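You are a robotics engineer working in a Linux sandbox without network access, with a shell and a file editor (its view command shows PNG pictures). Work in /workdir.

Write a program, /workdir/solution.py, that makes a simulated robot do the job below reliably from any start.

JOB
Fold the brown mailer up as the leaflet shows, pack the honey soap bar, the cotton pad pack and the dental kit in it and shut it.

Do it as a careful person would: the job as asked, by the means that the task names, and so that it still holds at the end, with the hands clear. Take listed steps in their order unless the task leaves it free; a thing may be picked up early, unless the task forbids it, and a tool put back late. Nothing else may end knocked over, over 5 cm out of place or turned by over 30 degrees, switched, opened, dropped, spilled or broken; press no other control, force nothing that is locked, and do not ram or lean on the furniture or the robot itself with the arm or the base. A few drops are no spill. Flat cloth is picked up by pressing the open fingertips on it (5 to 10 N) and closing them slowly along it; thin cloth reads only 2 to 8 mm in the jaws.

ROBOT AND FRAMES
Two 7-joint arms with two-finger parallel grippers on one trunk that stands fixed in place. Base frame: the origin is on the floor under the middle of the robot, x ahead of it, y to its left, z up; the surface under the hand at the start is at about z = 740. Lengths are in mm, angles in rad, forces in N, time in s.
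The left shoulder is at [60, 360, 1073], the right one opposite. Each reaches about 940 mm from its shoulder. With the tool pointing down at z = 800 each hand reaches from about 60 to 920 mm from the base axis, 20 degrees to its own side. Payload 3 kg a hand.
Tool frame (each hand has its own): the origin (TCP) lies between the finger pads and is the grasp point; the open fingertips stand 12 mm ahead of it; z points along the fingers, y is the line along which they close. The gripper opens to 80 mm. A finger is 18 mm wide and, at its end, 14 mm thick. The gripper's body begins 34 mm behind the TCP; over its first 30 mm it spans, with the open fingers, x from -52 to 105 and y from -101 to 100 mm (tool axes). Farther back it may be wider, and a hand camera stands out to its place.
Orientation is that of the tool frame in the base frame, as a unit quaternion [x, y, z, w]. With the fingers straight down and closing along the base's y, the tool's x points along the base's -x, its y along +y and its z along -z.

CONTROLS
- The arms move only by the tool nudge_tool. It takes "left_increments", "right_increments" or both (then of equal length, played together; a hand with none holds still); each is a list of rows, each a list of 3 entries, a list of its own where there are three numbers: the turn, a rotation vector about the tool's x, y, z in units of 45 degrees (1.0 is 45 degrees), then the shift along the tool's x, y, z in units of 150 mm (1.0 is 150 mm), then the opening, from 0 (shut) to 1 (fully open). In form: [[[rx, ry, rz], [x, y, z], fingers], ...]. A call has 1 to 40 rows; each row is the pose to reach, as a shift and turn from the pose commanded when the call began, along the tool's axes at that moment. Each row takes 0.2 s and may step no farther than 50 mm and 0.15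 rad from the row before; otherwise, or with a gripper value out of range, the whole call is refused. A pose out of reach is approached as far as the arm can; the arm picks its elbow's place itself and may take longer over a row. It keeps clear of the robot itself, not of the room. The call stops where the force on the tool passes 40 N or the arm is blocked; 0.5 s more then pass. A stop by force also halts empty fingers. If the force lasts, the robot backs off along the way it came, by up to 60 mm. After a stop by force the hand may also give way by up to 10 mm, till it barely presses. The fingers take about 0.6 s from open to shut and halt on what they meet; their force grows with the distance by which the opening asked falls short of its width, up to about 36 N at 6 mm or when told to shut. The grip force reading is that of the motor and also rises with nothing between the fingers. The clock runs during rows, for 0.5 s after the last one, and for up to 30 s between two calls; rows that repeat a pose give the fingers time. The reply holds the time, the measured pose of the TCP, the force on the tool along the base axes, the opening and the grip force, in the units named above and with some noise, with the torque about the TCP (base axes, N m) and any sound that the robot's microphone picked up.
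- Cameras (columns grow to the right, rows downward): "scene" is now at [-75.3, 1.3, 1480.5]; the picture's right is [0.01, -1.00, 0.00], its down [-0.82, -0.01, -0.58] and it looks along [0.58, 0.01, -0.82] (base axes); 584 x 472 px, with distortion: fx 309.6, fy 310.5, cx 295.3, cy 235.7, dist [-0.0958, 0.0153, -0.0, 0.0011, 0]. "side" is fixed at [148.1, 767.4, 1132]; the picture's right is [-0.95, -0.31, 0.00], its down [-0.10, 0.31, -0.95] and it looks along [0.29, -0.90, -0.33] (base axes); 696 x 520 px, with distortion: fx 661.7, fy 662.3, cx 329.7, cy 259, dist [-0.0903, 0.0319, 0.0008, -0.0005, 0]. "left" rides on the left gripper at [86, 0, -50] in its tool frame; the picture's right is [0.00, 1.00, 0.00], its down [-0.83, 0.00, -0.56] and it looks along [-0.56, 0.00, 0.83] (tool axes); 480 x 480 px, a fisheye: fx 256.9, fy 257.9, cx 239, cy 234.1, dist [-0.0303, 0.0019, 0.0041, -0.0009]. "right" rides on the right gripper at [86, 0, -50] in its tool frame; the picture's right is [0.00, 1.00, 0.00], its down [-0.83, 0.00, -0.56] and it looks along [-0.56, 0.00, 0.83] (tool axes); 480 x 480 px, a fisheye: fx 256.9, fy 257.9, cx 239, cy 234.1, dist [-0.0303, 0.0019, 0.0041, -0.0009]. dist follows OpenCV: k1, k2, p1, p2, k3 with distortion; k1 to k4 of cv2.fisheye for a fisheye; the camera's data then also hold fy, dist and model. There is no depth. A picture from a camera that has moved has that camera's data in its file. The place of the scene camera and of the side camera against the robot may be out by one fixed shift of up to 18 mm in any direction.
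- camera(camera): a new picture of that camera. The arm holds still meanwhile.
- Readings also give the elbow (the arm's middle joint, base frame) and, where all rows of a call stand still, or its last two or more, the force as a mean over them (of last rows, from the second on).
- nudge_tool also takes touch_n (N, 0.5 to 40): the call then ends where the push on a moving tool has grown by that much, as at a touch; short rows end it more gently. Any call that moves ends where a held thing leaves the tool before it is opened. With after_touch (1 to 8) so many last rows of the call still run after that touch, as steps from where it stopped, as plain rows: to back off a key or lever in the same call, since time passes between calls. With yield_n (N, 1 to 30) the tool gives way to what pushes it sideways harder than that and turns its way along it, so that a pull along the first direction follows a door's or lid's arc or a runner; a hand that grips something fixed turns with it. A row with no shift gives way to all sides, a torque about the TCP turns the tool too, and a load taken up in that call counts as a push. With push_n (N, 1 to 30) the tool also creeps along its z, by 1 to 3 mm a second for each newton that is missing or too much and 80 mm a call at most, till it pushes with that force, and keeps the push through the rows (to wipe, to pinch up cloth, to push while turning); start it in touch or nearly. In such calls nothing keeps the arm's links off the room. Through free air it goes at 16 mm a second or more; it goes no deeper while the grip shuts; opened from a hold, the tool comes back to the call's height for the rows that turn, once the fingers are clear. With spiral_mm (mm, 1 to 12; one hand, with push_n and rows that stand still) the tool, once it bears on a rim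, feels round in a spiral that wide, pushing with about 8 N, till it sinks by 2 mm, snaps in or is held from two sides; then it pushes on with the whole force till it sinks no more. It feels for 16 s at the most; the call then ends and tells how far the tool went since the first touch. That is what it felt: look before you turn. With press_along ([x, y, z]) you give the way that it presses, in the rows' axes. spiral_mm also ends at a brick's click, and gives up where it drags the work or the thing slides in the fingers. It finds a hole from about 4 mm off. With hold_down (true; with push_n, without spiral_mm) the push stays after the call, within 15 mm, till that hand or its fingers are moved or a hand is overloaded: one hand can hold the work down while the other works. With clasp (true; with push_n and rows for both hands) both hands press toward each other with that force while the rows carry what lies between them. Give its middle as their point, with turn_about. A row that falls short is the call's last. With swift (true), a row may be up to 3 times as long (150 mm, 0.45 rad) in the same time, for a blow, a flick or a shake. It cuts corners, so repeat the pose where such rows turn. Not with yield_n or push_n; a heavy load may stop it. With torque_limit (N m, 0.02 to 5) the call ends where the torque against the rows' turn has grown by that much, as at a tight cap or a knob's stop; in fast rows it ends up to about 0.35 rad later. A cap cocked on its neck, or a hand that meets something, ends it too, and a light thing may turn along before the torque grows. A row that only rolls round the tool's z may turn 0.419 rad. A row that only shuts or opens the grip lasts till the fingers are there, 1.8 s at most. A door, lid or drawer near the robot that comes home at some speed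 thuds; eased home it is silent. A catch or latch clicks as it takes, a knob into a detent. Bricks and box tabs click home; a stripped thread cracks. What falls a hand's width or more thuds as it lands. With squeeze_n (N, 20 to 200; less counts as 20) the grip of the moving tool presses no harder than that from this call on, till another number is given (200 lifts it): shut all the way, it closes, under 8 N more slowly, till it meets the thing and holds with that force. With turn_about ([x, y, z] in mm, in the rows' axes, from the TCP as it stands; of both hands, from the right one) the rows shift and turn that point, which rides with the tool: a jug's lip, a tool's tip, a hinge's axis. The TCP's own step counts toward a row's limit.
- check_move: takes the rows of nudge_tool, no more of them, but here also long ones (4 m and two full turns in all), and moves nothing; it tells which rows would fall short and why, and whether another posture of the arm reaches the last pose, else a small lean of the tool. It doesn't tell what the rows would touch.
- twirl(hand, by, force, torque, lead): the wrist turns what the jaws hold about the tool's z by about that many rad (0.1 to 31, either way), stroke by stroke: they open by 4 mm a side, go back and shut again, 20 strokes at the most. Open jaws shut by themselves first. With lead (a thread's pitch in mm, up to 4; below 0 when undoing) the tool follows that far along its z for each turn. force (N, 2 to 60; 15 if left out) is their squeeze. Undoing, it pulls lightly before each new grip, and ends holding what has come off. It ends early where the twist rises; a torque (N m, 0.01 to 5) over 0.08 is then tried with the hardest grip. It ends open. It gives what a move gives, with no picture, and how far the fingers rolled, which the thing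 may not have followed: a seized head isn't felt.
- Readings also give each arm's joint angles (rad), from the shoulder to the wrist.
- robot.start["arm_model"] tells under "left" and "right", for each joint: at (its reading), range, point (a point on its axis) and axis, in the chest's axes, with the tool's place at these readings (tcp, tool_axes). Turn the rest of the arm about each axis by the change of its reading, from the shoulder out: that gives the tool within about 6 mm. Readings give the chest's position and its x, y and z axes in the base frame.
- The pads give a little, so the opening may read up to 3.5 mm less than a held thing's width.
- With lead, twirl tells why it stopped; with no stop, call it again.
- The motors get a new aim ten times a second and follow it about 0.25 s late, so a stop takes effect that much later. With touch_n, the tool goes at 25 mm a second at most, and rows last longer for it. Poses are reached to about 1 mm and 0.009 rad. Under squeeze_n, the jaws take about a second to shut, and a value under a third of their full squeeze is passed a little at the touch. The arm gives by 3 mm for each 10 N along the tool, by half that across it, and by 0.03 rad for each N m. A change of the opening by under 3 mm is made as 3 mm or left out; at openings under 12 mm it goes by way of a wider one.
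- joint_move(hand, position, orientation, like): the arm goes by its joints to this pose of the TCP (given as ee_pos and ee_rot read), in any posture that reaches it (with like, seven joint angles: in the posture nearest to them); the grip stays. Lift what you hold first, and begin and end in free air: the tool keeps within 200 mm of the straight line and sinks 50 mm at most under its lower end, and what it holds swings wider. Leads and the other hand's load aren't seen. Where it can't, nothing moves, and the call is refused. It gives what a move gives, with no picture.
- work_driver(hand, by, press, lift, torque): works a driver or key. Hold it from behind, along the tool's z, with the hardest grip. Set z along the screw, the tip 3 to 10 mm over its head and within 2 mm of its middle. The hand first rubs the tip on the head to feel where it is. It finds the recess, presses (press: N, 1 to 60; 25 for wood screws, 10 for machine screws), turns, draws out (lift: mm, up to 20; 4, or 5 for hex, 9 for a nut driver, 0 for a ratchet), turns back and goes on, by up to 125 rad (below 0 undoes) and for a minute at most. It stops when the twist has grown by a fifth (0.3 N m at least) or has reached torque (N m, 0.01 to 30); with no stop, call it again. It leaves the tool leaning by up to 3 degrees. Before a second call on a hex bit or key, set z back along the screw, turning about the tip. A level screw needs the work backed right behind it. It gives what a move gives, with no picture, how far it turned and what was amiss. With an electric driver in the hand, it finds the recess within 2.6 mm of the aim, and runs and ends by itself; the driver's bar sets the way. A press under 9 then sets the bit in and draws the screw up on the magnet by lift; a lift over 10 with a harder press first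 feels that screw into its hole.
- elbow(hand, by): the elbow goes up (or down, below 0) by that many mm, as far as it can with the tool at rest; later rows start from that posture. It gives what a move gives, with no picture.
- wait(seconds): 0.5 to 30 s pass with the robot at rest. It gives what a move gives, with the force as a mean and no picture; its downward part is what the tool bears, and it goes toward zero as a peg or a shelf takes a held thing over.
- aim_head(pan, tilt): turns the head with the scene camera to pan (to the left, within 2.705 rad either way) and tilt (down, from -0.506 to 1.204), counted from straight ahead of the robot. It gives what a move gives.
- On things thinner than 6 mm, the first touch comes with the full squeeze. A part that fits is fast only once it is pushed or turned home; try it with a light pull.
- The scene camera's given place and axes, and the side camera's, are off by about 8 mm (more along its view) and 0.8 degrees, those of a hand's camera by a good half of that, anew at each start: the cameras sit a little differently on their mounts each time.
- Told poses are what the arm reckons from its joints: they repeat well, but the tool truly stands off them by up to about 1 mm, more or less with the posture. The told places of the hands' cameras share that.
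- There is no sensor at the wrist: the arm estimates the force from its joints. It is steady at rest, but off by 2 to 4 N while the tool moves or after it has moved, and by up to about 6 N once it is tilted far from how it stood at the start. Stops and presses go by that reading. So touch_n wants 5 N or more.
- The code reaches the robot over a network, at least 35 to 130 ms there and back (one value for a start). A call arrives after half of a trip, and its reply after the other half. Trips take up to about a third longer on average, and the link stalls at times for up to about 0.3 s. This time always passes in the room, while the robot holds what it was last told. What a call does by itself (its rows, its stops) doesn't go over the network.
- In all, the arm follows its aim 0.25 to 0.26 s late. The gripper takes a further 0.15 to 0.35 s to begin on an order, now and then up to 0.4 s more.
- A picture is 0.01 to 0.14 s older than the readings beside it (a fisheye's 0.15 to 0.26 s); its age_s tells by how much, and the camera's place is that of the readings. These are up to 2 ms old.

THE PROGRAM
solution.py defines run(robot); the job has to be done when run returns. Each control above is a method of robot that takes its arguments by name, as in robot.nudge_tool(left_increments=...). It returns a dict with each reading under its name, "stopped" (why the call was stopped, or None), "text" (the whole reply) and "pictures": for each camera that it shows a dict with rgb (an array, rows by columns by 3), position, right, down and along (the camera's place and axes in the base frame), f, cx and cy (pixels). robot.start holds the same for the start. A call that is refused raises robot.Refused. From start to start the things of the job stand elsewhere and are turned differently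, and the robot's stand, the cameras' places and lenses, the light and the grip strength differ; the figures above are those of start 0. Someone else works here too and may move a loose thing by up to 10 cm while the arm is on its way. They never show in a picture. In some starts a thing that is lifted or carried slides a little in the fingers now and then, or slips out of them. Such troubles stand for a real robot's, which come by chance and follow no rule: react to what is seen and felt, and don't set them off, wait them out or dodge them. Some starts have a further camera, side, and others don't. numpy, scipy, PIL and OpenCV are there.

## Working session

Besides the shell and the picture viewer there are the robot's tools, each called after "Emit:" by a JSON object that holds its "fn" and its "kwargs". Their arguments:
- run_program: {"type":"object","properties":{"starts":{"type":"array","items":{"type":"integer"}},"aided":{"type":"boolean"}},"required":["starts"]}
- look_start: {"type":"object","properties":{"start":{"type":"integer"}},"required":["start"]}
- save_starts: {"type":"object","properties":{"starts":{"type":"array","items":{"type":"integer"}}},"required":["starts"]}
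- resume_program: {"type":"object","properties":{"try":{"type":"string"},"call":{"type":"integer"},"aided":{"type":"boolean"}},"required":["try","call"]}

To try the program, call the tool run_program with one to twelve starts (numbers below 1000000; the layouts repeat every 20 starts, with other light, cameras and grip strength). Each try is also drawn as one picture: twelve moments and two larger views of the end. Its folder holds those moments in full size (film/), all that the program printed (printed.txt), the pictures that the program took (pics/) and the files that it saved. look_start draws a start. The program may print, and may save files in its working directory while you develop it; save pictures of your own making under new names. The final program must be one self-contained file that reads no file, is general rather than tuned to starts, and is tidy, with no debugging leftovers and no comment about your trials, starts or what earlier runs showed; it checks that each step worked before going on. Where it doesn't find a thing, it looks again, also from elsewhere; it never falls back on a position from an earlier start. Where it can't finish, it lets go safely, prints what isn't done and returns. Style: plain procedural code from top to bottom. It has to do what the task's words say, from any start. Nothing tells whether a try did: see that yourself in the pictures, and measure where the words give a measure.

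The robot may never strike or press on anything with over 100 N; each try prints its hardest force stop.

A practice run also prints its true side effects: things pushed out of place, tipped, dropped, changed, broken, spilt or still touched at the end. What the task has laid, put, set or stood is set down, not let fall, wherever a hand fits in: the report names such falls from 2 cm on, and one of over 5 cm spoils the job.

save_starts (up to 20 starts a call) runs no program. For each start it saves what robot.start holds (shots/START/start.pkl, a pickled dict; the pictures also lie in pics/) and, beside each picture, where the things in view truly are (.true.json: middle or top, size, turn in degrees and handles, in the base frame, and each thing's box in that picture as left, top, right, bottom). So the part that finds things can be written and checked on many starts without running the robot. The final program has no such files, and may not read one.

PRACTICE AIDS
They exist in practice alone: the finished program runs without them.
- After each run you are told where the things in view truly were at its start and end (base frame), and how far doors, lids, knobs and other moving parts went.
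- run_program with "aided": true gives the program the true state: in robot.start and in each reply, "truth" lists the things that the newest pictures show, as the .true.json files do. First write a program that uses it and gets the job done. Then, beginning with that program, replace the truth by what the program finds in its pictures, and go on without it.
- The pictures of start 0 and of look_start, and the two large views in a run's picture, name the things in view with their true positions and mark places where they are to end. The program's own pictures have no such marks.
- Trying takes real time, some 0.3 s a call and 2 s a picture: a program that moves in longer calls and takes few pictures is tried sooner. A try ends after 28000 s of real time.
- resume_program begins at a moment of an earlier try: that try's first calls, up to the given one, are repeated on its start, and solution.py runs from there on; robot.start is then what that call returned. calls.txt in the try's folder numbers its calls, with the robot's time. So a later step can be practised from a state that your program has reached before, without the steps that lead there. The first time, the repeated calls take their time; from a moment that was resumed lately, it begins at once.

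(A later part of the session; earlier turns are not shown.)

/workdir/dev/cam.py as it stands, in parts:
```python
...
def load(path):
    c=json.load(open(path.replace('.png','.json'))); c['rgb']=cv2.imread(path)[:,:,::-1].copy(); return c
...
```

```bash
cd /workdir; cat dev/src/a_geometry.py dev/src/b_motion.py
```

```text
"""Fold the brown mailer, pack the three goods in it and shut it.

Lengths are in mm and angles in degrees. Most poses are given in the mailer's frame: the origin lies
on the table under the middle of its floor, X points to its right, Y to the lid and Z up.
"""
import cv2
import numpy as np
from scipy.spatial.transform import Rotation

X, Y, Z = np.eye(3)
HANDS = ('left', 'right')
SIDE = {'left': -1, 'right': 1}
OTHER = {'left': 'right', 'right': 'left'}
SHOULDER = {'left': np.array([60., 360.]), 'right': np.array([60., -360.])}
WRIST_MIDDLE = {'left': 82., 'right': 255.}     # the camera's bearing in the middle of the wrist's range

# What is known at present: the last reading, the poses asked for, the mailer's place and folds.
S = {}


class Stopped(Exception):
    """A move ended early, or a check in the course of a step failed."""


class Unfinished(Exception):
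    """A step did not succeed in the tries that it is given."""


# ---------------------------------------------------------------- geometry

HALF = 1.5                                      # half the card's thickness
WALL_Y, SIDE_X, WALL_HEIGHT = 57.5, 98.3, 65.
LID_LENGTH, TUCK_LENGTH = 111.6, 58.5
LID_HINGE = np.array([0, WALL_Y, WALL_HEIGHT + HALF])
GOODS = {'honey soap bar': (66., 44., 18.), 'cotton pad pack': (58., 46., 17.), 'dental kit': (105., 28., 17.)}


def rx(angle):
    return Rotation.from_rotvec(np.radians(angle) * X).as_matrix()


def ry(angle):
    return Rotation.from_rotvec(np.radians(angle) * Y).as_matrix()


def rz(angle):
    return Rotation.from_rotvec(np.radians(angle) * Z).as_matrix()


def cos_sin(angle):
    return np.cos(np.radians(angle)), np.sin(np.radians(angle))


def wrap(angle, middle=0., period=360.):
    return (angle - middle + period / 2) % period - period / 2 + middle


def axes_from(z, x):
    """Tool axes with the fingers along z and the camera toward x."""
    z = np.asarray(z, float) / np.linalg.norm(z)
    x = x - z * (x @ z)
    x = x / np.linalg.norm(x)
    return np.column_stack([x, np.cross(z, x), z])


def leaning(toward, lean=0.):
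    """Fingers down, the camera on the side `toward` and the hand leaning that way."""
    return Rotation.from_rotvec(np.cross(Z, toward) * np.radians(lean)).as_matrix() @ axes_from(-Z, toward)


def outward(hand, swivel=0., lean=0., roll=0.):
    """Fingers down and the camera on the hand's own side, swivelled to the front; roll leans the hand inward."""
    s = SIDE[hand]
    return leaning(rz(-s * swivel) @ (s * X), lean) @ rx(s * roll)


def between(keys, parts):
    """Evenly spaced values from each key to the next, without the first key."""
    keys = np.array(keys, float)
    return [a + (b - a) * k / parts for a, b in zip(keys, keys[1:]) for k in range(1, parts + 1)]


def lid_edge(lid):
    """The middle of the crease between lid and tuck flap; the lid stands upright at 0 and is shut at 90."""
    return LID_HINGE + LID_LENGTH * (rx(lid) @ Z)


# ---------------------------------------------------------------- moving the hands

TIPS = (0, 0, 12)                               # between the fingertips, in the tool's frame
FLANK = (-9, 0, 12)                             # the fingertips' edge that faces away from the camera
PALM = -34


def measured(hand):
    reading = S['reading']
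    return np.array(reading[hand + '_ee_pos'], float), Rotation.from_quat(reading[hand + '_ee_rot']).as_matrix()


def width(hand):
    return S['reading'][hand + '_gripper_width']


def mailer_frame(place=None):
    x, y, yaw = S['place'] if place is None else place
    return np.array([x, y, S['table']]), rz(yaw)


def at(point, axes, opening, spot=TIPS):
    """The pose that puts a spot of the tool on a point given in the mailer's frame."""
    origin, turn = mailer_frame()
    return origin + turn @ (np.asarray(point, float) - axes @ np.asarray(spot, float)), turn @ axes, opening


def shifted(hand, by, opening=None):
    """The pose last asked for, shifted along the mailer's axes."""
    position, axes, grip = S['aim'][hand]
    return position + mailer_frame()[1] @ np.asarray(by, float), axes, grip if opening is None else opening


def give(hand):
    """How far the hand is pushed off its aim, along the mailer's axes."""
    return mailer_frame()[1].T @ (measured(hand)[0] - S['aim'][hand][0])


def swing_and_bearing(hand, axes):
    """Axes as a lean from the vertical and a bearing within the wrist's range, in radians."""
    pivot = np.cross(-Z, axes[:, 2])
    size = np.linalg.norm(pivot)
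    swing = pivot / max(size, 1e-9) * np.arctan2(size, -axes[2, 2])
    camera = Rotation.from_rotvec(-swing).apply(axes[:, 0])
    bearing = wrap(np.degrees(np.arctan2(camera[1], camera[0])), WRIST_MIDDLE[hand])
    return np.array([swing[0], swing[1], np.radians(bearing)])


def rows_through(ways, step):
    """Short rows through the poses of one or both hands, slowing down toward the end."""
    now = {hand: S['aim'][hand] for hand in ways}
    rows = {hand: [] for hand in ways}
    count = max(len(way) for way in ways.values())
    for index in range(count):
        goal = {hand: way[min(index, len(way) - 1)] for hand, way in ways.items()}
        start = {hand: swing_and_bearing(hand, now[hand][1]) for hand in ways}
        turn = {hand: swing_and_bearing(hand, goal[hand][1]) - start[hand] for hand in ways}
        distance = max(np.linalg.norm(goal[hand][0] - now[hand][0]) for hand in ways)
        angle = max(np.linalg.norm(turn[hand][:2]) + abs(turn[hand][2]) for hand in ways)
        parts = max(1, int(np.ceil(max(distance / step, angle / 0.14) - 1e-6)))
        shares = [k / parts for k in range(1, parts + 1)]
        if index == count - 1 and max(distance, 200 * angle) / parts > 12:
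            shares = shares[:-1] + [1 - rest / parts for rest in (0.45, 0.17, 0.04, 0)]
        for hand in ways:
            position, _, opening = now[hand]
            for share in shares:
                swing = start[hand] + share * turn[hand]
                axes = Rotation.from_rotvec([*swing[:2], 0]).as_matrix() @ leaning(rz(np.degrees(swing[2])) @ X)
                rows[hand].append((position + share * (goal[hand][0] - position), axes,
                                   opening + share * (goal[hand][2] - opening)))
            now[hand] = rows[hand][-1]
    return rows


def increments(hand, rows):
    position, axes, _ = S['aim'][hand]
    return [[(Rotation.from_matrix(axes.T @ turned).as_rotvec() / (np.pi / 4)).tolist(),
             (axes.T @ (moved - position) / 150).tolist(), float(np.clip(opening / 80, 0, 1))]
            for moved, turned, opening in rows]


def note(reading):
    S['reading'] = reading
    S['clicks'] += sum(line.count('click') for line in reading['text'].split('\n') if line.startswith('heard'))
    return reading


def move(ways, step=45., **options):
    """Take each hand named in `ways` through its poses. Returns whether an asked-for touch ended the move."""
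    rows = rows_through({hand: way if isinstance(way, list) else [way] for hand, way in ways.items()}, step)
    done, total, resumed = 0, len(next(iter(rows.values()))), 0
    while done < total:
        part = {hand: rows[hand][done:done + 40] for hand in rows}
        reading = note(S['robot'].nudge_tool(
            **{hand + '_increments': increments(hand, part[hand]) for hand in part}, **options))
        S['aim'].update({hand: part[hand][-1] for hand in part})
        why = reading['stopped'] or ''
        for hand in HANDS:
            if why or f'{hand} hand out of reach' in reading['text']:
                position, axes = measured(hand)
                missed = max(np.linalg.norm(position - S['aim'][hand][0]),
                             150 * Rotation.from_matrix(axes.T @ S['aim'][hand][1]).magnitude())
                S['aim'][hand] = (position, axes, S['aim'][hand][2])
                if not why and missed > 12:
                    raise Stopped(f'the {hand} hand does not reach that far')
        if not why:
            done += 40
        elif 'touch_n' in options and 'as much as' in why:
            return True
        elif 'left the tool' in why and not S['carrying'] and resumed < 6:
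            # Card that slides between the fingertips while it is folded is reported as lost.
            hand, resumed = next(iter(part)), resumed + 1
            done += int(np.argmin([np.linalg.norm(row[0] - measured(hand)[0]) for row in part[hand]]))
        else:
            raise Stopped(why)
    return False


def set_fingers(hand, opening, rows=4, **options):
    move({hand: [shifted(hand, (0, 0, 0), opening)] * rows}, **options)


def wait(seconds):
    note(S['robot'].wait(seconds=seconds))


def touch_down(hand, reach):
    if not move({hand: shifted(hand, (0, 0, -reach))}, step=0.7, touch_n=5):
        raise Stopped('nothing is under the fingers')


def hold_down(hand, push, sideways=(0, 0)):
    """Press the card under the fingertips onto the table, without dragging it."""
    touch_down(hand, 14)
    move({hand: [shifted(hand, (0, 0, -push / 3.2))] * 3}, step=3)
    felt = mailer_frame()[1].T @ np.array(S['reading'][hand + '_wrist_force'])
    move({hand: [shifted(hand, (felt - (*sideways, push)) / (4, 4, 2.6))] * 3}, step=3)


def parked(hand):
    """Above and beside the mailer, where the hand's camera sees it and no flap reaches."""
    origin, _ = mailer_frame()
    s = SIDE[hand]
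    return origin + (-30, -s * 240, 282), leaning(rz(-s * 110) @ X), 80.


def settle(hand):
    """Undo the twist that an arm gathers in its spare joint and its wrist."""
    q = np.array(S['reading'][hand + '_joint angles'])
    if abs(q[2]) < 1.2 and abs(q[4]) < 1.6 and q[5] > 0:
        return
    like = [q[0] + q[2], 0., 0., q[3], 0., 0.8, q[6] + q[4]]
    position, axes, _ = S['aim'][hand]
    try:
        note(S['robot'].joint_move(hand=hand, position=position.tolist(), like=[float(v) for v in like],
                                   orientation=Rotation.from_matrix(axes).as_quat().tolist()))
    except S['robot'].Refused:
        return
    S['aim'][hand] = (*measured(hand), S['aim'][hand][2])


def park(*hands):
    move({hand: parked(hand) for hand in hands or HANDS})


def withdraw():
    """After a stop: let go of what is held and draw both hands back and up."""
    S['carrying'] = False
    for stage in range(3):
        for hand in HANDS:
            position, axes, _ = S['aim'][hand]
            if stage == 0:
                way = [(position, axes, min(80., width(hand) + 24))] * 4
            elif stage == 1:
                way = (position - 70 * axes[:, 2], axes, S['aim'][hand][2])
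            else:
                way = (np.array([*position[:2], max(position[2], S['table'] + 270)]), axes, S['aim'][hand][2])
            try:
                move({hand: way}, step=15)
            except Stopped:
                continue
```

```bash
cd /workdir; cat dev/src/e_steps.py
```

```text
# ---------------------------------------------------------------- holding the mailer by its front wall

def wall_grip(hand, along=70., lean=20., side=None):
    return {'hand': hand, 'along': along, 'lean': lean, 'side': side or SIDE[hand]}


def pinch(grip, fold=90., opening=0., up=46., about=(0, 0, 0), turn=np.eye(3), shift=(0, 0, 0)):
    """The pose of a pinch on the front wall, with the whole mailer turned about a point and shifted."""
    (c, s), (upright, aslant) = cos_sin(fold), cos_sin(grip['lean'])
    along_wall, out = np.array([0, -c, s]), grip['side'] * X
    point = grip['along'] * out + (0, -WALL_Y, HALF) + up * along_wall
    axes = axes_from(-upright * along_wall - aslant * out, out)
    return at(about + turn @ (point - about) + shift, turn @ axes, opening, (0, 0, 0))


def grasp_fold():
    return float(np.clip(S['fold']['front'] + 9, 78, 90))


def take_wall(grip):
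    hand, fold = grip['hand'], grasp_fold()
    above = pinch(grip, fold, 56, up=115)
    move({hand: [(above[0] + 60 * Z, *above[1:]), above, pinch(grip, fold, 56)]})
    move({hand: [pinch(grip, fold)] * 4}, squeeze_n=200)
    if not 1.5 < width(hand) < 6:
        raise Stopped('the front wall is not between the fingers')
    move({hand: [pinch(grip, angle) for angle in between([fold, 90], 3)]})


def press_wall(grip, depth, fold=90.):
    move({grip['hand']: [pinch(grip, fold, shift=(0, 0, -depth))] * 3})


def release_wall(grip):
    fold = grasp_fold()
    move({grip['hand']: [pinch(grip, angle) for angle in between([90, fold], 2)]
          + [pinch(grip, fold, opening) for opening in (20, 40, 56, 56, 56)] + [pinch(grip, fold, 56, up=125)]})


def drag(grip, goal, outline):
    """Slide the mailer by its front wall to a new place, round whatever stands in the way."""
    way = []
    for place in route(S['place'], goal, outline):
        S['place'] = place
        way.append(pinch(grip))
    move({grip['hand']: way}, step=15)


# ---------------------------------------------------------------- front and back wall

def folding_hand():
    return 'right' if -45 < wrap(S['place'][2]) < 100 else 'left'


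def slide_needed():
    """The least shift of the flat mailer that brings its thumb notch within reach and onto the table."""
    shifts = np.array([(x, y, 0.) for x in range(-100, 101, 10) for y in range(-100, 101, 10)])
    places = S['place'] + shifts
    notch = spread(places, [(0, -135)])[:, 0]
    reach = np.linalg.norm(notch - SHOULDER[folding_hand()], axis=1)
    cost = (np.linalg.norm(shifts, axis=1) / 10 + np.maximum(reach - 750, 0) / 2
            + shortfall('inside', places, [(-60, -115), (60, -115)], 0)
            + shortfall('inside', places, [(0, 55)], 70) + shortfall('clear', places, FLAT_OUTLINE, 3))
    return shifts[np.argmin(cost)]


def slide_flat(trial):
    """Press on the flat mailer and stroke it along; it follows the fingertips about half way."""
    shift = slide_needed()
    hand = min(HANDS, key=lambda h: np.linalg.norm(S['place'][:2] - SHOULDER[h]))
    axes = mailer_frame()[1].T @ parked(hand)[1]
    stroke = mailer_frame()[1].T @ shift * min(2., 90 / np.linalg.norm(shift))
    start = np.array([0, 50, 0]) - stroke / 4
    move({hand: [at(start + 90 * Z, axes, 80), at(start + 10 * Z, axes, 80)]})
    touch_down(hand, 12)
    move({hand: [shifted(hand, (0, 0, -3.5))] * 2})
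    move({hand: [shifted(hand, stroke), shifted(hand, stroke + 60 * Z)]}, step=8)


def pry_front_wall(hand, across):
    """Push the shut fingers into the thumb notch and lift the wall's edge by friction."""
    upright, radius = leaning(-Y), WALL_HEIGHT + 3

    def on_edge(angle, lift=0.):
        point = rx(-angle) @ (0, -radius, lift + 0.7 - HALF) + (across, -WALL_Y, HALF)
        return at(point, upright, 0, FLANK)

    move({hand: on_edge(0)}, step=3)
    radius -= 6
    for _ in range(5):
        move({hand: [on_edge(0)] * 3}, step=1.2)
        missing = 3.5 + give(hand)[1]
        if missing < 0.4:
            break
        radius -= min(1.2 * missing, 2.5)
    move({hand: [on_edge(angle) for angle in between([0, 12], 3)]}, step=2)
    move({hand: [on_edge(angle) for angle in between([12, 56], 18)]}, step=5)


def fold_front_wall(trial):
    folder = folding_hand()
    holder = OTHER[folder]
    upright, slanted, across = leaning(-Y), leaning(-Y, 25), (2., 4., 0., 3.)[trial]

    def behind_wall(angle, gap=0.):
        edge = rx(-angle) @ (0, -WALL_HEIGHT, -HALF) + (0, -WALL_Y, HALF)
        past = slanted[:, 2] if angle < 65 else rx(-angle) @ Y
        return at(edge + 10 * past - gap * Y, slanted, 0, FLANK)

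    move({folder: [at((0, -95, 120), upright, 0), at((0, -95, 9), upright, 0)]})
    touch_down(folder, 12)
    position, axes = measured(folder)
    S['table'] = (position + axes @ TIPS)[2] - 2 * HALF - 0.4
    move({folder: [at((0, -95, 12), upright, 0), at((across, -139, 12), upright, 0)]}, step=15)
    brace = leaning(rz(-np.clip(wrap(S['place'][2]) + 75, 0, 25) * (holder == 'right')) @ Y, 30)
    move({holder: [at((0, 27, 150), brace, 70), at((0, 27, 14), brace, 70)]})
    hold_down(holder, 18, (0, 3))
    pry_front_wall(folder, across)
    move({folder: [shifted(folder, (0, -30, 0)), behind_wall(22, 10)]})
    move({folder: [behind_wall(angle) for angle in range(22, 123, 5)]})
    wait(8)
    move({folder: [behind_wall(angle) for angle in range(120, 55, -10)]
          + [behind_wall(55, 15), at((0, -150, 170), leaning(-Y, 10), 0)]})
    move({holder: shifted(holder, (0, 20, 130))})


def turn_mailer(trial):
    """Bring a mailer that lies far round into the working place."""
    goal = best_place('sides')
    turn = wrap(goal[2] - S['place'][2])

    def strain(grip):
        bearing = wrap(S['place'][2] + (90 - 90 * grip['side']), WRIST_MIDDLE[grip['hand']])
        twist = max(abs(bearing + share * turn - WRIST_MIDDLE[grip['hand']]) for share in (0, 1))
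        return np.linalg.norm(pinch(grip)[0][:2] - SHOULDER[grip['hand']]) + 20 * max(twist - 125, 0)

    grip = min((wall_grip(hand, 30, 0, side) for hand in HANDS for side in (-1, 1)), key=strain)
    move({OTHER[grip['hand']]: shifted(OTHER[grip['hand']], (0, 0, 60))})
    take_wall(grip)
    drag(grip, goal, WALLED_OUTLINE)
    release_wall(grip)


def fold_back_wall(trial):
    """Hold the back wall on the table and swing the floor over it, which creases the wall past upright."""
    grip, brace = wall_grip('left'), ry(14) @ leaning(Y, 26)
    hinge = np.array([0, WALL_Y, HALF])

    def swung(angle, squeeze):
        return pinch(grip, max(90, angle - 38) - angle, about=hinge, turn=rx(-angle), shift=squeeze * rx(-angle) @ Y)

    take_wall(grip)
    drag(grip, best_place('swing'), WALLED_OUTLINE)
    move({'right': [at((120, 108, 150), brace, 0), at((65, 108, 40), brace, 0), at((65, 108, 16), brace, 0)]})
    hold_down('right', 20)
    try:
        move({'left': [swung(angle, np.clip((angle - 60) / 15, 0, 2)) for angle in range(3, 109, 3)]})
        move({'right': [shifted('right', (0, 5, 12)), shifted('right', (20, 25, 30)),
                        at((290, 150, 80), leaning(Y, 20), 0)]})
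        move({'left': [swung(angle, 2) for angle in between([108, 141], 12)]})
        wait(10)
    finally:
        reached = min(range(0, 142, 3), key=lambda a: np.linalg.norm(swung(a, 0)[0] - measured('left')[0]))
        move({'left': [swung(angle, -2 * (70 < angle < 110)) for angle in between([reached, 0], 30)]})
    # The swing has bent the front wall outward, so it is creased once more.
    move({'left': [pinch(grip, angle) for angle in between([90, 118], 8)], 'right': shifted('right', (0, 0, 20))})
    wait(8)
    move({'left': [pinch(grip, angle) for angle in between([118, 90], 5)]})
    move({'right': at((330, 60, 220), outward('right', 0), 80)})
    drag(grip, best_place('sides'), WALLED_OUTLINE)
    release_wall(grip)


# ---------------------------------------------------------------- ears and side walls

def inner_finger(hand, x, y, z, lean=0., opening=80., roll=0., depth=7.):
    """Fingers that close across the mailer, with the tip of the one nearer its middle at this point."""
    s = SIDE[hand]
    return at((s * x, y, z), outward(hand, 90, lean, roll), opening, (0, s * (opening / 2 + depth), 12))


def rear_finger(hand, x, y, z, lean):
    """Open fingers that close along the mailer, with the pad of the rear one at this point."""
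    s = SIDE[hand]
    return at((s * x, y, z), outward(hand, 0, lean), 80, (0, -s * 40, 12))


def fold_front_ear(hand):
    move({hand: [inner_finger(hand, 160, -90, 130), inner_finger(hand, 134, -85, 32)]})
    move({hand: [inner_finger(hand, x, y, 32) for x, y in ((134, -45), (125, -30), (105, -28), (75, -28), (65, -30))]},
         step=10)
    wait(5)
    move({hand: [inner_finger(hand, 90, -28, 32), inner_finger(hand, 135, -28, 32), inner_finger(hand, 180, 0, 110)]},
         step=20)


def fold_back_ear(hand):
    """Start the ear from behind, under the lid's wing, then change fingers and sweep it round."""
    wall = WALL_Y + 38 / np.tan(np.radians(S['fold']['back']))
    if S['fold'][hand + ' back ear'] < 20:
        move({hand: [rear_finger(hand, x, wall + 16, z, 28) for x, z in ((190, 110), (182, 40), (139, 40))]})
        move({hand: [rear_finger(hand, x, y, 40, 28) for x, y in ((139, 55), (134, 42), (127, 31), (121, 25))]}, step=8)
        wait(4)
        move({hand: [rear_finger(hand, *point, 28)
                     for point in ((134, 42, 40), (146, 60, 40), (185, 68, 46), (200, 60, 95))]}, step=20)
    move({hand: [inner_finger(hand, 180, wall - 6, 90, 24), inner_finger(hand, 168, wall - 5, 36, 24)]})
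    sweep = ((147, 7), (135, 19), (120, 29), (100, 34), (75, 31), (60, 25))
    move({hand: [inner_finger(hand, x, wall - ahead, 36, 22) for x, ahead in sweep]}, step=10)
    wait(7)
    move({hand: [inner_finger(hand, 90, wall - 35, 36, 22), inner_finger(hand, 135, wall - 35, 36, 22),
                 inner_finger(hand, 180, 10, 110, 10)]}, step=20)


def ears_folded(hand):
    return min(S['fold'][f'{hand} {end} ear'] for end in ('front', 'back')) > 72


def fold_ears(trial, hand):
    grip = wall_grip(OTHER[hand])
    take_wall(grip)
    press_wall(grip, 6)
    if S['fold'][hand + ' front ear'] <= 72:
        fold_front_ear(hand)
    if S['fold'][hand + ' back ear'] <= 72:
        fold_back_ear(hand)
    release_wall(grip)


def crease_side(trial, hand):
    """Roll the mailer onto its side flap, which then stands off the table."""
    grip, s = wall_grip(hand, 60, -10), SIDE[hand]

    def rolled(angle):
        return pinch(grip, about=np.array([s * SIDE_X, 0, HALF]), turn=ry(s * angle),
                     shift=(0, 0, -2 * np.clip((angle - 30) / 20, 0, 1)))

    take_wall(grip)
    move({hand: [rolled(angle) for angle in between([0, 60], 20)]})
    wait(5)
    move({hand: [rolled(angle) for angle in between([60, 0], 12)]})
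    release_wall(grip)


def clamp_ears(hand):
    """Draw the back wall upright with the palm on its ear, then pinch the tips of both ears together."""
    s = SIDE[hand]

    def on_ear(back, lift, opening=40.):
        point = rx(back) @ (0, 54.2, 40.5) + (s * 98, WALL_Y - 17, HALF + lift)
        return at(point, outward(hand, 90), opening, (0, 0, PALM))

    first = S['fold']['back'] - 4
    move({hand: [at((s * 200, 0, 130), outward(hand, 90), 40), at((s * 98, 15, 85), outward(hand, 90), 40),
                 on_ear(first, 6)]})
    move({hand: [on_ear(first, -3.5)] * 2}, step=2)
    move({hand: [on_ear(back, -3.5) for back in between([first, 91], 10)]}, step=3)
    move({hand: [on_ear(90, -5, 0)] * 5}, squeeze_n=200)
    if not 1.5 < width(hand) < 9:
        raise Stopped('the ears are not between the fingers')


def release_ears(hand):
    s = SIDE[hand]
    move({hand: [shifted(hand, (0, 0, 5), opening) for opening in (15, 30, 40, 40, 40)]
          + [shifted(hand, (0, 0, 20), 40), shifted(hand, (s * 50, 0, 85), 40)]})


def roll_side(hand):
    """Lift the side flap by its edge and fold it over the ears with the back of a finger."""
    def finger(x, z, opening=80., roll=-15.):
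        return inner_finger(hand, x, -8, z, 0, opening, roll, 13)

    def under_edge(angle, gap=0.):
        c, s = cos_sin(angle)
        share = np.clip((angle - 30) / 30, 0, 1)
        return finger(SIDE_X + 134 * c + gap, HALF + 134 * s - 12 - max(angle - 30, 0) / 4, 50 + 30 * share,
                      -8 - 7 * share)

    first = min(S['fold'][hand + ' wall'], 60)
    move({hand: [finger(270, 170, 50, -8), under_edge(first, 25), under_edge(first, 3)]})
    move({hand: [under_edge(angle) for angle in between([first, 88], 9)]}, step=10)
    move({hand: [finger(x, z) for x, z in ((80, 102), (66, 95), (56, 84), (56, 30))]}, step=5)
    move({hand: [finger(62, 28, 60), finger(68, 27, 40), finger(70, 27, 28), finger(70, 27, 28)]}, step=4)


def lock_side(hand):
    """Squeeze the double wall and press on its top till the tabs click into their slots."""
    def astride(z, opening):
        return at((SIDE[hand] * 95, -8, z), outward(hand, 90), opening)

    clicks = S['clicks']
    move({hand: [astride(25, 24)] * 2}, step=4)
    for _ in range(3):
        for _ in range(6):
            move({hand: [astride(25, 0)] * 5}, squeeze_n=200)
            if width(hand) < 12:
                break
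            # The pad grips the inner wall's edge; opening a little lets it slide down.
            move({hand: [astride(25, width(hand) + 5)] * 3})
        move({hand: [astride(25, 20)] * 4})
        move({hand: [astride(17, 20)] * 8}, step=2)
        move({hand: astride(25, 20)}, step=4)
        if S['clicks'] > clicks:
            S['locked'].add(hand)
            break
    move({hand: [astride(26, 48)] * 3 + [astride(110, 48)]})


def fold_side(trial, hand):
    holder = OTHER[hand]
    if holder in S['locked']:
        grip = wall_grip(holder, 60)
        take_wall(grip)
        press_wall(grip, 6, 89)
        roll_side(hand)
        release_wall(grip)
    else:
        grip = wall_grip(hand, 70, 15)
        take_wall(grip)
        press_wall(grip, 3, 91)
        clamp_ears(holder)
        release_wall(grip)
        roll_side(hand)
        release_ears(holder)
    park(holder)
    lock_side(hand)


# ---------------------------------------------------------------- lid, wings and tuck flap

def tuck_pinch(hand, across, lid, tilt, opening, up=33., lean=0.):
    """A pinch on the tuck flap, which then points `tilt` forward from the vertical."""
    point = lid_edge(lid) + across * X + up * (rx(tilt) @ Z)
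    return at(point, rx(tilt) @ outward(hand, 0, lean), opening, (0, 0, 0))


def take_tuck(hand, across, lid, tilt, lean=0.):
    move({hand: [tuck_pinch(hand, across + 50 * SIDE[hand], lid, tilt, 70, 120, lean),
                 tuck_pinch(hand, across, lid, tilt, 70, 90, lean), tuck_pinch(hand, across, lid, tilt, 70, lean=lean)]})
    set_fingers(hand, 0, 5, squeeze_n=200)
    if not 1.5 < width(hand) < 6:
        raise Stopped('the tuck flap is not between the fingers')


def release_tuck(hand):
    position, axes, _ = S['aim'][hand]
    move({hand: [(position, axes, opening) for opening in (30, 70, 70, 70)] + [(position - 75 * axes[:, 2], axes, 70)]})


def bend_lid_back(trial):
    """Bend the lid back, out of the way of the packing hand; that also creases the tuck flap."""
    grip = wall_grip('left', 60)
    lid, tilt = S['fold']['lid'], S['fold']['lid'] + S['fold']['tuck']
    take_wall(grip)
    drag(grip, best_place('lid'), BOX_OUTLINE)
    press_wall(grip, 5, 89)
    take_tuck('right', 45, lid, tilt)
    move({'right': [tuck_pinch('right', 45, *key, 0) for key in between([(lid, tilt), (-76, 16)], 20)]})
    wait(8)
    move({'right': [tuck_pinch('right', 45, *key, 0) for key in between([(-76, 16), (-43, 10)], 7)]})
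    release_tuck('right')
    release_wall(grip)


def fold_wing(trial, hand):
    """One hand holds the lid by its tuck flap, the other sweeps the wing round with a finger."""
    holder, s, lid = OTHER[hand], SIDE[hand], S['fold']['lid']

    def finger(x, y, swivel=0., z=128.):
        point = LID_HINGE + rx(lid) @ ((s * x, y, z) - LID_HINGE)
        return at(point, rx(lid) @ outward(hand, swivel, 78), 80, (0, -s * 40, 12))

    sweep = [(125, 58), (120, 40), (107, 24), (89, 14, 3), (68, 13, 6), (55, 24, 6), (53, 27.5 + 3 * trial, 6)]
    take_tuck(holder, s * 52, lid, -4, 5)
    move({hand: [finger(260, 60, 0, 240), finger(200, 85), finger(127, 80)]})
    move({hand: [finger(*key) for key in sweep]}, step=6)
    wait(8)
    move({hand: [finger(*key) for key in sweep[-2:2:-1]] + [finger(130, 5), finger(230, 5)]}, step=15)
    release_tuck(holder)
    move({hand: finger(270, 30, 0, 230), holder: shifted(holder, (-s * 90, 0, 20))})


def raise_lid(trial):
    """Crease the tuck flap with the palm and bring the lid forward, while the left hand stops the box."""
    lid, tuck = S['fold']['lid'], S['fold']['tuck']
    ceiling = lid_edge(0)[2] + 3

    def stop(y, z):
        return at((0, y, z), outward('left', 90, 38), 70, FLANK)

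    def palm(point, ahead, tilt):
        """The palm on a point that lies `ahead` of the rear finger."""
        return at(point, rx(tilt) @ outward('right'), 80, (0, ahead - 40, PALM))

    def cupped(angle):
        if angle < 0:
            return palm(lid_edge(angle) + 3 * Z, HALF, min(0, (angle + 10) / 5))
        behind = (ceiling - 46 - LID_HINGE[2]) * np.tan(np.radians(angle))
        return palm((0, WALL_Y - behind, ceiling), HALF, 0)

    tip = lid_edge(lid) + TUCK_LENGTH * (rx(lid + tuck) @ Z)
    flat = lid_edge(-30) + TUCK_LENGTH * (rx(86) @ Z)
    move({'right': [palm(tip + 70 * Z, 60, -15), palm(tip + 10 * Z, 60, -15)],
          'left': [stop(-150, 150), stop(-100, 50), stop(-61, 45)]})
    move({'right': [palm(tip + share * (flat - tip) + HALF * Z, 60, 11 * share - 15) for share in (0.2, 0.5, 0.8, 1)]},
         step=4)
    wait(8)
    move({'right': [cupped(angle) for angle in between([-30, 26], 20)]}, step=6)
    wait(8)
    move({'right': [cupped(angle) for angle in between([26, 0], 6)]}, step=8)
    move({'right': [shifted('right', (0, 20, 12)), shifted('right', (0, 25, 90))],
          'left': [stop(-100, 50), stop(-160, 140)]}, step=15)


def shut_lid(trial):
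    """Hold lid and tuck flap as a V between the fingertips and swing them in till the flap is behind the wall."""
    lid, tuck = S['fold']['lid'], S['fold']['tuck']

    def on_tuck(lid, tuck, tilt, opening, gap=0.):
        point = lid_edge(lid) + rx(lid + tuck) @ (0, HALF + gap, 38)
        return at(point, rx(tilt) @ outward('right'), opening, (0, opening / 2, 12))

    def on_lid(lid, tilt, opening, gap=0.):
        point = LID_HINGE + rx(lid) @ (0, HALF + gap, LID_LENGTH - 38)
        return at(point, rx(tilt) @ outward('right'), opening, (0, -opening / 2, 12))

    tilt = min(lid + tuck - 104, -22)
    ahead = max(lid, 18)
    move({'right': [on_tuck(lid, tuck, -10, 80, 80), on_tuck(lid, tuck, tilt, 80, 40), on_tuck(lid, tuck, tilt, 80, 6)]})
    keys = [(lid, tuck, tilt, 80), (ahead + 2, max(tuck, 90), ahead - 40, 80), (ahead + 8, 112, ahead - 26, 70),
            (ahead + 10, 112, ahead - 24, 47), (48, 112, 14, 47), (66, 112, 32, 47)]
    move({'right': [on_tuck(*key) for key in between(keys, 6)]}, step=6)
    move({'right': [on_lid(66, 32, opening) for opening in (52, 60, 70, 80, 80)]})
    move({'right': [on_lid(*key, 80) for key in between([(66, 32), (78, 16)], 6)]}, step=4)
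    move({'right': [on_lid(*key, 80) for key in between([(78, 16), (90, 8)], 6)]}, step=2, touch_n=12)
    move({'right': [shifted('right', (0, 0, 12)), shifted('right', (0, 0, 90))]}, step=10)


def press_lid(trial):
    axes = outward('right', 90)
    move({'right': [at((0, -42, 160), axes, 60), at((0, -42, lid_edge(S['fold']['lid'])[2] + 10), axes, 60)]})
    move({'right': at((0, -42, LID_HINGE[2] - 5 - 3 * trial), axes, 60)}, step=1.5, touch_n=12 + 6 * trial)
    move({'right': [shifted('right', (0, 0, 12)), shifted('right', (0, 0, 90))]}, step=10)
```

```bash
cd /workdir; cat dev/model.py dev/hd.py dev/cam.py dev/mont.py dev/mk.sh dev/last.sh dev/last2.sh
```

```text
import numpy as np, cv2
from scipy.spatial.transform import Rotation as Rot
def rot(a,d): return Rot.from_rotvec(np.asarray(a,float)*np.radians(d)).as_matrix()
def rect(x0,x1,y0,y1): return [(x0,y0),(x1,y0),(x1,y1),(x0,y1)]
PAN={'M':(None,None,None,rect(-98,98,-57.5,57.5)),
 'F':('M',(0,-57.5),(0,-1),rect(-95,95,-122.5,-57.5)),'B':('M',(0,57.5),(0,1),rect(-95,95,57.5,122.4)),
 'L':('B',(0,122.4),(0,1),rect(-87,87,122.4,234)),'T':('L',(0,234),(0,1),[(-81,234),(81,234),(81,275),(75,287),(63,292.5),(-63,292.5),(-75,287),(-81,275)])}
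for s,n in ((-1,'l'),(1,'r')):
    m=lambda P,t=1:[(s*x,t*y) for x,y in P]
    ear=[(95,60),(148,60),(148,103),(123,120),(95,121)]
    PAN[n+'fe']=('F',(s*95,0),(s,0),m(ear,-1)); PAN[n+'be']=('B',(s*95,0),(s,0),m(ear))
    PAN[n+'o']=('M',(s*98.3,0),(s,0),m(rect(98.3,163.3,-58,58))); PAN[n+'t']=(n+'o',(s*163.3,0),(s,0),m(rect(163.3,170.1,-56,56)))
    PAN[n+'i']=(n+'t',(s*170.1,0),(s,0),m([(170.1,-54),(232,-51),(232,51),(170.1,54)]))
    PAN[n+'w']=('L',(s*87,0),(s,0),m([(87,125),(106,131),(123,141),(135,156),(141,173),(141,207),(87,227)]))
def frames(A):
    T={'M':(np.eye(3),np.zeros(3))}
    for k,(par,hp,u,_) in PAN.items():
        if par is None: continue
        Q=rot(np.cross([u[0],u[1],0],[0,0,1]),A.get(k,0)); h=np.array([hp[0],hp[1],1.5]); R,t=T[par]
        T[k]=(R@Q,R@(h-Q@h)+t)
    return T
def fill(P,d=3):
    P=np.array(P,np.float32); o=[]
    for a,b in zip(P,np.roll(P,-1,0)):
        n=int(np.linalg.norm(b-a)/1.5)+1; o+=[a+(b-a)*i/n for i in range(n)]
    for x in np.arange(P[:,0].min(),P[:,0].max(),d):
        for y in np.arange(P[:,1].min(),P[:,1].max(),d):
            if cv2.pointPolygonTest(P,(float(x),float(y)),False)>0: o.append((x,y))
    o=np.array(o); return np.c_[o,np.full(len(o),1.5)]
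PTS={k:fill(v[3]) for k,v in PAN.items()}
def points(A):
    return {k:PTS[k]@R.T+t for k,(R,t) in frames(A).items()}
def sbox(p,lo,hi):
    d=np.maximum(lo-p,p-hi); return np.linalg.norm(np.maximum(d,0),axis=1)+np.minimum(d.max(1),0)
def handsdf(p,g):
    o={}; z=p[:,2]; n=len(p); c=lambda *a:np.column_stack([np.broadcast_to(v,n) for v in a])
    t=np.interp(z,[-34,-5,12],[27,15,13]); w=np.interp(z,[-34,12],[10.5,9])
    o['f+']=sbox(p,c(-w,g/2,-34),c(w,g/2+t,12)); o['f-']=sbox(p,c(-w,-g/2-t,-34),c(w,-g/2,12))
    b=np.interp(z,[-80,-34],[32,20]); o['body']=sbox(p,c(-b,-101,-100),c(b,101,-34))
    o['bbox']=sbox(p,c(-52,-16,-88),c(-20,16,-50)); o['cam']=np.minimum(sbox(p,c(75,-12,-88),c(105,12,-50)),sbox(p,c(0,-12,-100),c(90,12,-80)))
    o['wrist']=np.maximum(np.hypot(p[:,0],p[:,1])-48,np.maximum(z+100,-300-z))
    return o
TABLE=np.array([(x,y,0.) for x in range(-450,451,6) for y in range(-350,400,6)])
def clear(A,p,R,g,lim=8):
    """p,R: TCP in the box frame"""
    out=[]; Q=points(A); Q['table']=TABLE
    for k,q in Q.items():
        for part,d in handsdf((q-p)@R,g).items():
            m=d.min()-(0 if k=='table' else 1.5)
            if m<lim: out.append(f'{part}/{k} {m:.0f}')
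    return ', '.join(out)
def touch(A,key,p,R,g,lo=0,hi=180):
    """least angle of one panel at which it is clear of the hand, searched down from hi"""
    for a in np.arange(hi,lo-1,-2):
        Rr,t=frames({**A,key:a})[key]
        if min(d.min() for d in handsdf((PTS[key]@Rr.T+t-p)@R,g).values())<1.5: return a+2
    return None
import sys; sys.path.insert(0,'/workdir/dev')
exec(open('/workdir/dev/lib0.py').read()); exec(open('/workdir/dev/prim.py').read())
import model as M
setbox(0,0,0); S['O']=np.zeros(3)
import numpy as np, cv2, json
def load(path):
    c=json.load(open(path.replace('.png','.json'))); c['rgb']=cv2.imread(path)[:,:,::-1].copy(); return c
def project(c,P):
    P=np.asarray(P,float); d=P-np.array(c['position']); x=d@np.array(c['right']); y=d@np.array(c['down']); z=d@np.array(c['along'])
    k=c.get('dist',[0]*5)
    if c.get('model')=='fisheye':
        r=np.hypot(x,y)+1e-9; t=np.arctan2(r,z); td=t*(1+k[0]*t**2+k[1]*t**4+k[2]*t**6+k[3]*t**8); u=x/r*td; v=y/r*td
    else:
        a=x/z;b=y/z;r2=a*a+b*b; g=1+k[0]*r2+k[1]*r2*r2+k[4]*r2**3
        u=a*g+2*k[2]*a*b+k[3]*(r2+2*a*a); v=b*g+k[2]*(r2+2*b*b)+2*k[3]*a*b
    return np.stack([c['cx']+c['f']*u,c['cy']+c.get('fy',c['f'])*v],-1)
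def rect(c,o,ex,ey,xr,yr,s):
    X,Y=np.meshgrid(np.arange(xr[0],xr[1],1/s),np.arange(yr[1],yr[0],-1/s))
    uv=project(c,np.array(o)+X[...,None]*np.array(ex)+Y[...,None]*np.array(ey)).astype(np.float32)
    return cv2.remap(c['rgb'],uv[...,0],uv[...,1],cv2.INTER_CUBIC)
def grid(im,xr,yr,s,st=20):
    o=im.copy()
    for x in range(int(np.ceil(xr[0]/st))*st,xr[1],st):
        cv2.line(o,(int((x-xr[0])*s),0),(int((x-xr[0])*s),o.shape[0]),(0,0,255),1)
    for y in range(int(np.ceil(yr[0]/st))*st,yr[1],st):
        cv2.line(o,(0,int((yr[1]-y)*s)),(o.shape[1],int((yr[1]-y)*s)),(0,0,255),1)
    im=cv2.addWeighted(im,.8,o,.2,0)
    for x in range(int(np.ceil(xr[0]/st))*st,xr[1],st): cv2.putText(im,str(x),(int((x-xr[0])*s),12),0,.35,(255,255,0),1)
    for y in range(int(np.ceil(yr[0]/st))*st,yr[1],st): cv2.putText(im,str(y),(0,int((yr[1]-y)*s)),0,.35,(255,255,0),1)
    return im
def save(p,im): cv2.imwrite(p,np.ascontiguousarray(im[:,:,::-1]))
import sys,glob
from PIL import Image, ImageDraw
def mont(files,out,cols=3,crop=None,scale=1):
    ims=[Image.open(f).convert('RGB') for f in files]
    if crop: ims=[i.crop(crop) for i in ims]
    ims=[i.resize((int(i.width*scale),int(i.height*scale)),Image.LANCZOS) for i in ims]
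    w=max(i.width for i in ims);h=max(i.height for i in ims)
    W=Image.new('RGB',(w*cols,h*((len(ims)+cols-1)//cols)))
    for k,i in enumerate(ims):
        ImageDraw.Draw(i).text((3,3),files[k].split('/')[-1],fill=(255,0,0)); W.paste(i,(k%cols*w,k//cols*h))
    W.save(out)
if __name__=='__main__':
    mont(sys.argv[3:],sys.argv[1],int(sys.argv[2]))
#!/bin/bash
# usage: dev/mk.sh < main.py
cat > /workdir/dev/main_exp.py
cat /workdir/dev/lib0.py /workdir/dev/prim.py /workdir/dev/main_exp.py > /workdir/solution.py
python3 -m py_compile /workdir/solution.py
#!/bin/bash
d=$(ls -d /workdir/runs/*/ | sort | tail -${1:-1} | head -1); echo $d; grep -v '^\.\.\.\.' $(find $d -name log.txt) | grep -v 'changed by as much as was asked' | sed -E 's/ [a-zA-Z]+=-?0( |$)/ /g; s/ [a-zA-Z]+=-?0( |$)/ /g; s/ [a-zA-Z]+=-?0( |$)/ /g; s/ +/ /g; s/\[ /[/g'
#!/bin/bash
/workdir/dev/last.sh $1 | sed -E 's/ (lfe|rfe|lbe|rbe|lo|ro|lt|rt|li|ri|F|B)=-?[0-9]+//g' | cut -c1-260
```

```bash
cd /workdir; python3 - <<'E'
import pickle,json
d=pickle.load(open('shots/18/start.pkl','rb'))
for k,v in d.items():
    if k=='pictures':
        for c,p in v.items():
            print(c,{kk:(vv if kk!='rgb' else vv.shape) for kk,vv in p.items()})
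    elif k=='text': print(k,v[:1500])
    elif k=='arm_model': pass
    else: print(k,v)
t=json.load(open('shots/18/pics/000_scene.true.json'))
for x in t['things']: print(x)
E
ls shots/18/pics; ls runs/060_start18 | head -20
```

```text
stopped None
text clock: 0.0
left_ee_pos: [571.7, 191.4, 1019.2]
left_ee_rot: [0.0, 1.0, 0.001, 0.001]
left_wrist_force: [0.0, -0.1, -0.1]
left_torque: [0.0, -0.01, 0.01]
left_gripper_width: 80.1
left_grip_force: 0.0
left_joint angles: [0.222, 0.03, 0.096, 2.173, -0.005, 0.939, 0.321]
left_elbow: [147.0, 331.9, 1385.9]
right_ee_pos: [563.0, -259.7, 973.4]
right_ee_rot: [0.0, 1.0, 0.0, 0.0]
right_wrist_force: [0.0, 0.0, -0.1]
right_torque: [-0.01, -0.01, 0.0]
right_gripper_width: 80.1
right_grip_force: 0.0
right_joint angles: [0.106, 0.026, 0.091, 2.309, -0.003, 0.806, 0.199]
right_elbow: [149.0, -343.1, 1387.1]
chest position: [-0.1, 0.0, 1073.0]
chest axes: [[1.0, 0.0, 0.0], [0.0, 1.0, 0.0], [0.0, 0.0, 1.0]]
head pan, tilt: [-0.045, 0.866]
clock 0.0
left_ee_pos [571.7, 191.4, 1019.2]
left_ee_rot [0.0, 1.0, 0.001, 0.001]
left_wrist_force [0.0, -0.1, -0.1]
left_torque [0.0, -0.01, 0.01]
left_gripper_width 80.1
left_grip_force 0.0
left_joint angles [0.222, 0.03, 0.096, 2.173, -0.005, 0.939, 0.321]
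left_elbow [147.0, 331.9, 1385.9]
right_ee_pos [563.0, -259.7, 973.4]
right_ee_rot [0.0, 1.0, 0.0, 0.0]
right_wrist_force [0.0, 0.0, -0.1]
right_torque [-0.01, -0.01, 0.0]
right_gripper_width 80.1
right_grip_force 0.0
right_joint angles [0.106, 0.026, 0.091, 2.309, -0.003, 0.806, 0.199]
right_elbow [149.0, -343.1, 1387.1]
chest position [-0.1, 0.0, 1073.0]
chest axes [[1.0, 0.0, 0.0], [0.0, 1.0, 0.0], [0.0, 0.0, 1.0]]
head pan, tilt [-0.045, 0.866]
scene {'position': array([ -68.3,   -4.3, 1489. ]), 'right': array([-0.0457, -0.999 ,  0.    ]), 'down': array([-0.7605,  0.0348, -0.6484]), 'along': array([ 0.6478, -0.0296, -0.7613]), 'f': 290.3, 'cx': 295.3, 'cy': 235.7, 'fy': 291.1, 'dist': array([-0.0958,  0.0153, -0.    ,  0.0011,  0.    ]), 'model': 'radial', 'age_s': 0.057, 'rgb': (472, 584, 3)}
right {'position': array([ 475.8, -259.8, 1023.8]), 'right': array([-2.1e-03,  1.0e+00, -5.0e-04]), 'down': array([0.8271, 0.0021, 0.562 ]), 'along': array([ 5.620e-01,  8.000e-04, -8.272e-01]), 'f': 256.9, 'cx': 239.0, 'cy': 234.1, 'fy': 257.9, 'dist': array([-0.0303,  0.0019,  0.0041, -0.0009]), 'model': 'fisheye', 'age_s': 0.225, 'rgb': (480, 480, 3)}
left {'position': array([ 485.5,  190.8, 1069.8]), 'right': array([-1.8e-03,  1.0e+00,  8.0e-04]), 'down': array([0.8263, 0.0011, 0.5632]), 'along': array([ 0.5632,  0.0017, -0.8263]), 'f': 256.9, 'cx': 239.0, 'cy': 234.1, 'fy': 257.9, 'dist': array([-0.0303,  0.0019,  0.0041, -0.0009]), 'model': 'fisheye', 'age_s': 0.17, 'rgb': (480, 480, 3)}
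side {'position': array([  106.8, -1069.6,  1382.2]), 'right': array([ 0.9079, -0.4192,  0.    ]), 'down': array([-0.1767, -0.3827, -0.9068]), 'along': array([ 0.3802,  0.8233, -0.4215]), 'f': 666.2, 'cx': 329.7, 'cy': 259.0, 'fy': 666.7, 'dist': array([-0.0903,  0.0319,  0.0008, -0.0005,  0.    ]), 'model': 'radial', 'age_s': 0.043, 'rgb': (520, 696, 3)}
{'name': 'brown mailer', 'centre': [505.0, -161.0, 741.0], 'size': [196.0, 115.0, 3.0], 'yaw': -86.0, 'tilt': 0, 'foot_top_z': [740.0, 743.0], 'box': [300, 235, 366, 269]}
{'name': 'honey soap bar', 'centre': [500.0, 195.0, 753.0], 'size': [66.0, 44.0, 18.0], 'yaw': -99.0, 'tilt': 0, 'foot_top_z': [744.0, 762.0], 'box': [210, 246, 234, 262]}
{'name': 'brown mailer inside', 'top': [509.0, -160.0, 743.0], 'size': [152.0, 88.0], 'yaw': -86.0}
{'name': 'cotton pad pack', 'centre': [578.0, 167.0, 752.0], 'size': [58.0, 46.0, 17.0], 'yaw': -106.0, 'tilt': 0, 'foot_top_z': [744.0, 761.0], 'box': [223, 228, 243, 243]}
{'name': 'dental kit', 'centre': [648.0, 143.0, 752.0], 'size': [105.0, 28.0, 17.0], 'yaw': -112.0, 'tilt': 0, 'foot_top_z': [744.0, 761.0], 'box': [226, 213, 257, 228]}
{'name': 'brown mailer right back ear', 'centre': [603.0, -274.0, 741.0], 'handles': [[600.0, -294.0, 741.0]], 'moves': 'turns', 'axis': [-1.0, -0.08, 0.0], 'pivot': [603.0, -248.0, 741.0], 'now': 0.0, 'shut_open': [90.0, 0.0], 'box': [352, 221, 370, 235]}
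{'name': 'brown mailer right outer wall', 'centre': [515.0, -291.0, 741.0], 'moves': 'turns', 'axis': [-1.0, -0.08, 0.0], 'pivot': [512.0, -259.0, 741.0], 'now': -0.0, 'shut_open': [90.0, 0.0], 'box': [357, 233, 387, 263]}
{'name': 'brown mailer right wall top', 'centre': [518.0, -327.0, 741.0], 'moves': 'turns', 'axis': [-1.0, -0.08, 0.0], 'pivot': [517.0, -324.0, 741.0], 'now': 0.0, 'shut_open': [90.0, 0.0], 'box': [376, 234, 388, 259]}
{'name': 'brown mailer back wall', 'centre': [595.0, -154.0, 741.0], 'moves': 'turns', 'axis': [0.08, -1.0, 0.0], 'pivot': [562.0, -156.0, 741.0], 'now': -0.0, 'shut_open': [90.0, 0.0], 'box': [298, 221, 356, 240]}
{'name': 'brown mailer right inner wall', 'centre': [520.0, -362.0, 741.0], 'handles': [[522.0, -386.0, 741.0]], 'moves': 'turns', 'axis': [-1.0, -0.08, 0.0], 'pivot': [518.0, -330.0, 741.0], 'now': 0.0, 'shut_open': [90.0, 0.0], 'box': [377, 233, 406, 259]}
{'name': 'brown mailer right lid wing', 'centre': [692.0, -258.0, 741.0], 'handles': [[705.0, -281.0, 741.0]], 'moves': 'turns', 'axis': [-1.0, -0.08, 0.0], 'pivot': [688.0, -234.0, 741.0], 'now': 0.0, 'shut_open': [90.0, 0.0], 'box': [343, 202, 361, 221]}
{'name': 'brown mailer right front ear', 'centre': [426.0, -288.0, 741.0], 'handles': [[431.0, -307.0, 741.0]], 'moves': 'turns', 'axis': [-1.0, -0.08, 0.0], 'pivot': [422.0, -262.0, 741.0], 'now': -0.0, 'shut_open': [90.0, 0.0], 'box': [366, 261, 386, 279]}
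{'name': 'welcome goods tray', 'centre': [571.0, 170.0, 744.0], 'size': [160.0, 250.0, 8.0], 'yaw': -109.0, 'tilt': 0, 'foot_top_z': [740.0, 748.0], 'box': [194, 210, 267, 274]}
{'name': 'brown mailer lid', 'centre': [683.0, -147.0, 741.0], 'moves': 'turns', 'axis': [0.08, -1.0, 0.0], 'pivot': [627.0, -151.0, 741.0], 'now': -0.0, 'shut_open': [90.0, 0.0], 'box': [296, 200, 348, 226]}
{'name': 'brown mailer front wall', 'centre': [415.0, -168.0, 741.0], 'moves': 'turns', 'axis': [-0.08, 1.0, 0.0], 'pivot': [448.0, -165.0, 741.0], 'now': 0.0, 'shut_open': [90.0, 0.0], 'box': [306, 262, 372, 287]}
{'name': 'brown mailer left back ear', 'centre': [584.0, -34.0, 741.0], 'handles': [[579.0, -14.0, 741.0]], 'moves': 'turns', 'axis': [1.0, 0.08, 0.0], 'pivot': [588.0, -59.0, 741.0], 'now': 0.0, 'shut_open': [90.0, 0.0], 'box': [284, 227, 301, 241]}
000_left.json
000_left.png
000_left.true.json
000_right.json
000_right.png
000_right.true.json
000_scene.json
000_scene.png
000_scene.true.json
000_side.json
000_side.png
000_side.true.json
calls.txt
film
film.png
log.txt
pics
printed.txt
solution.py
```

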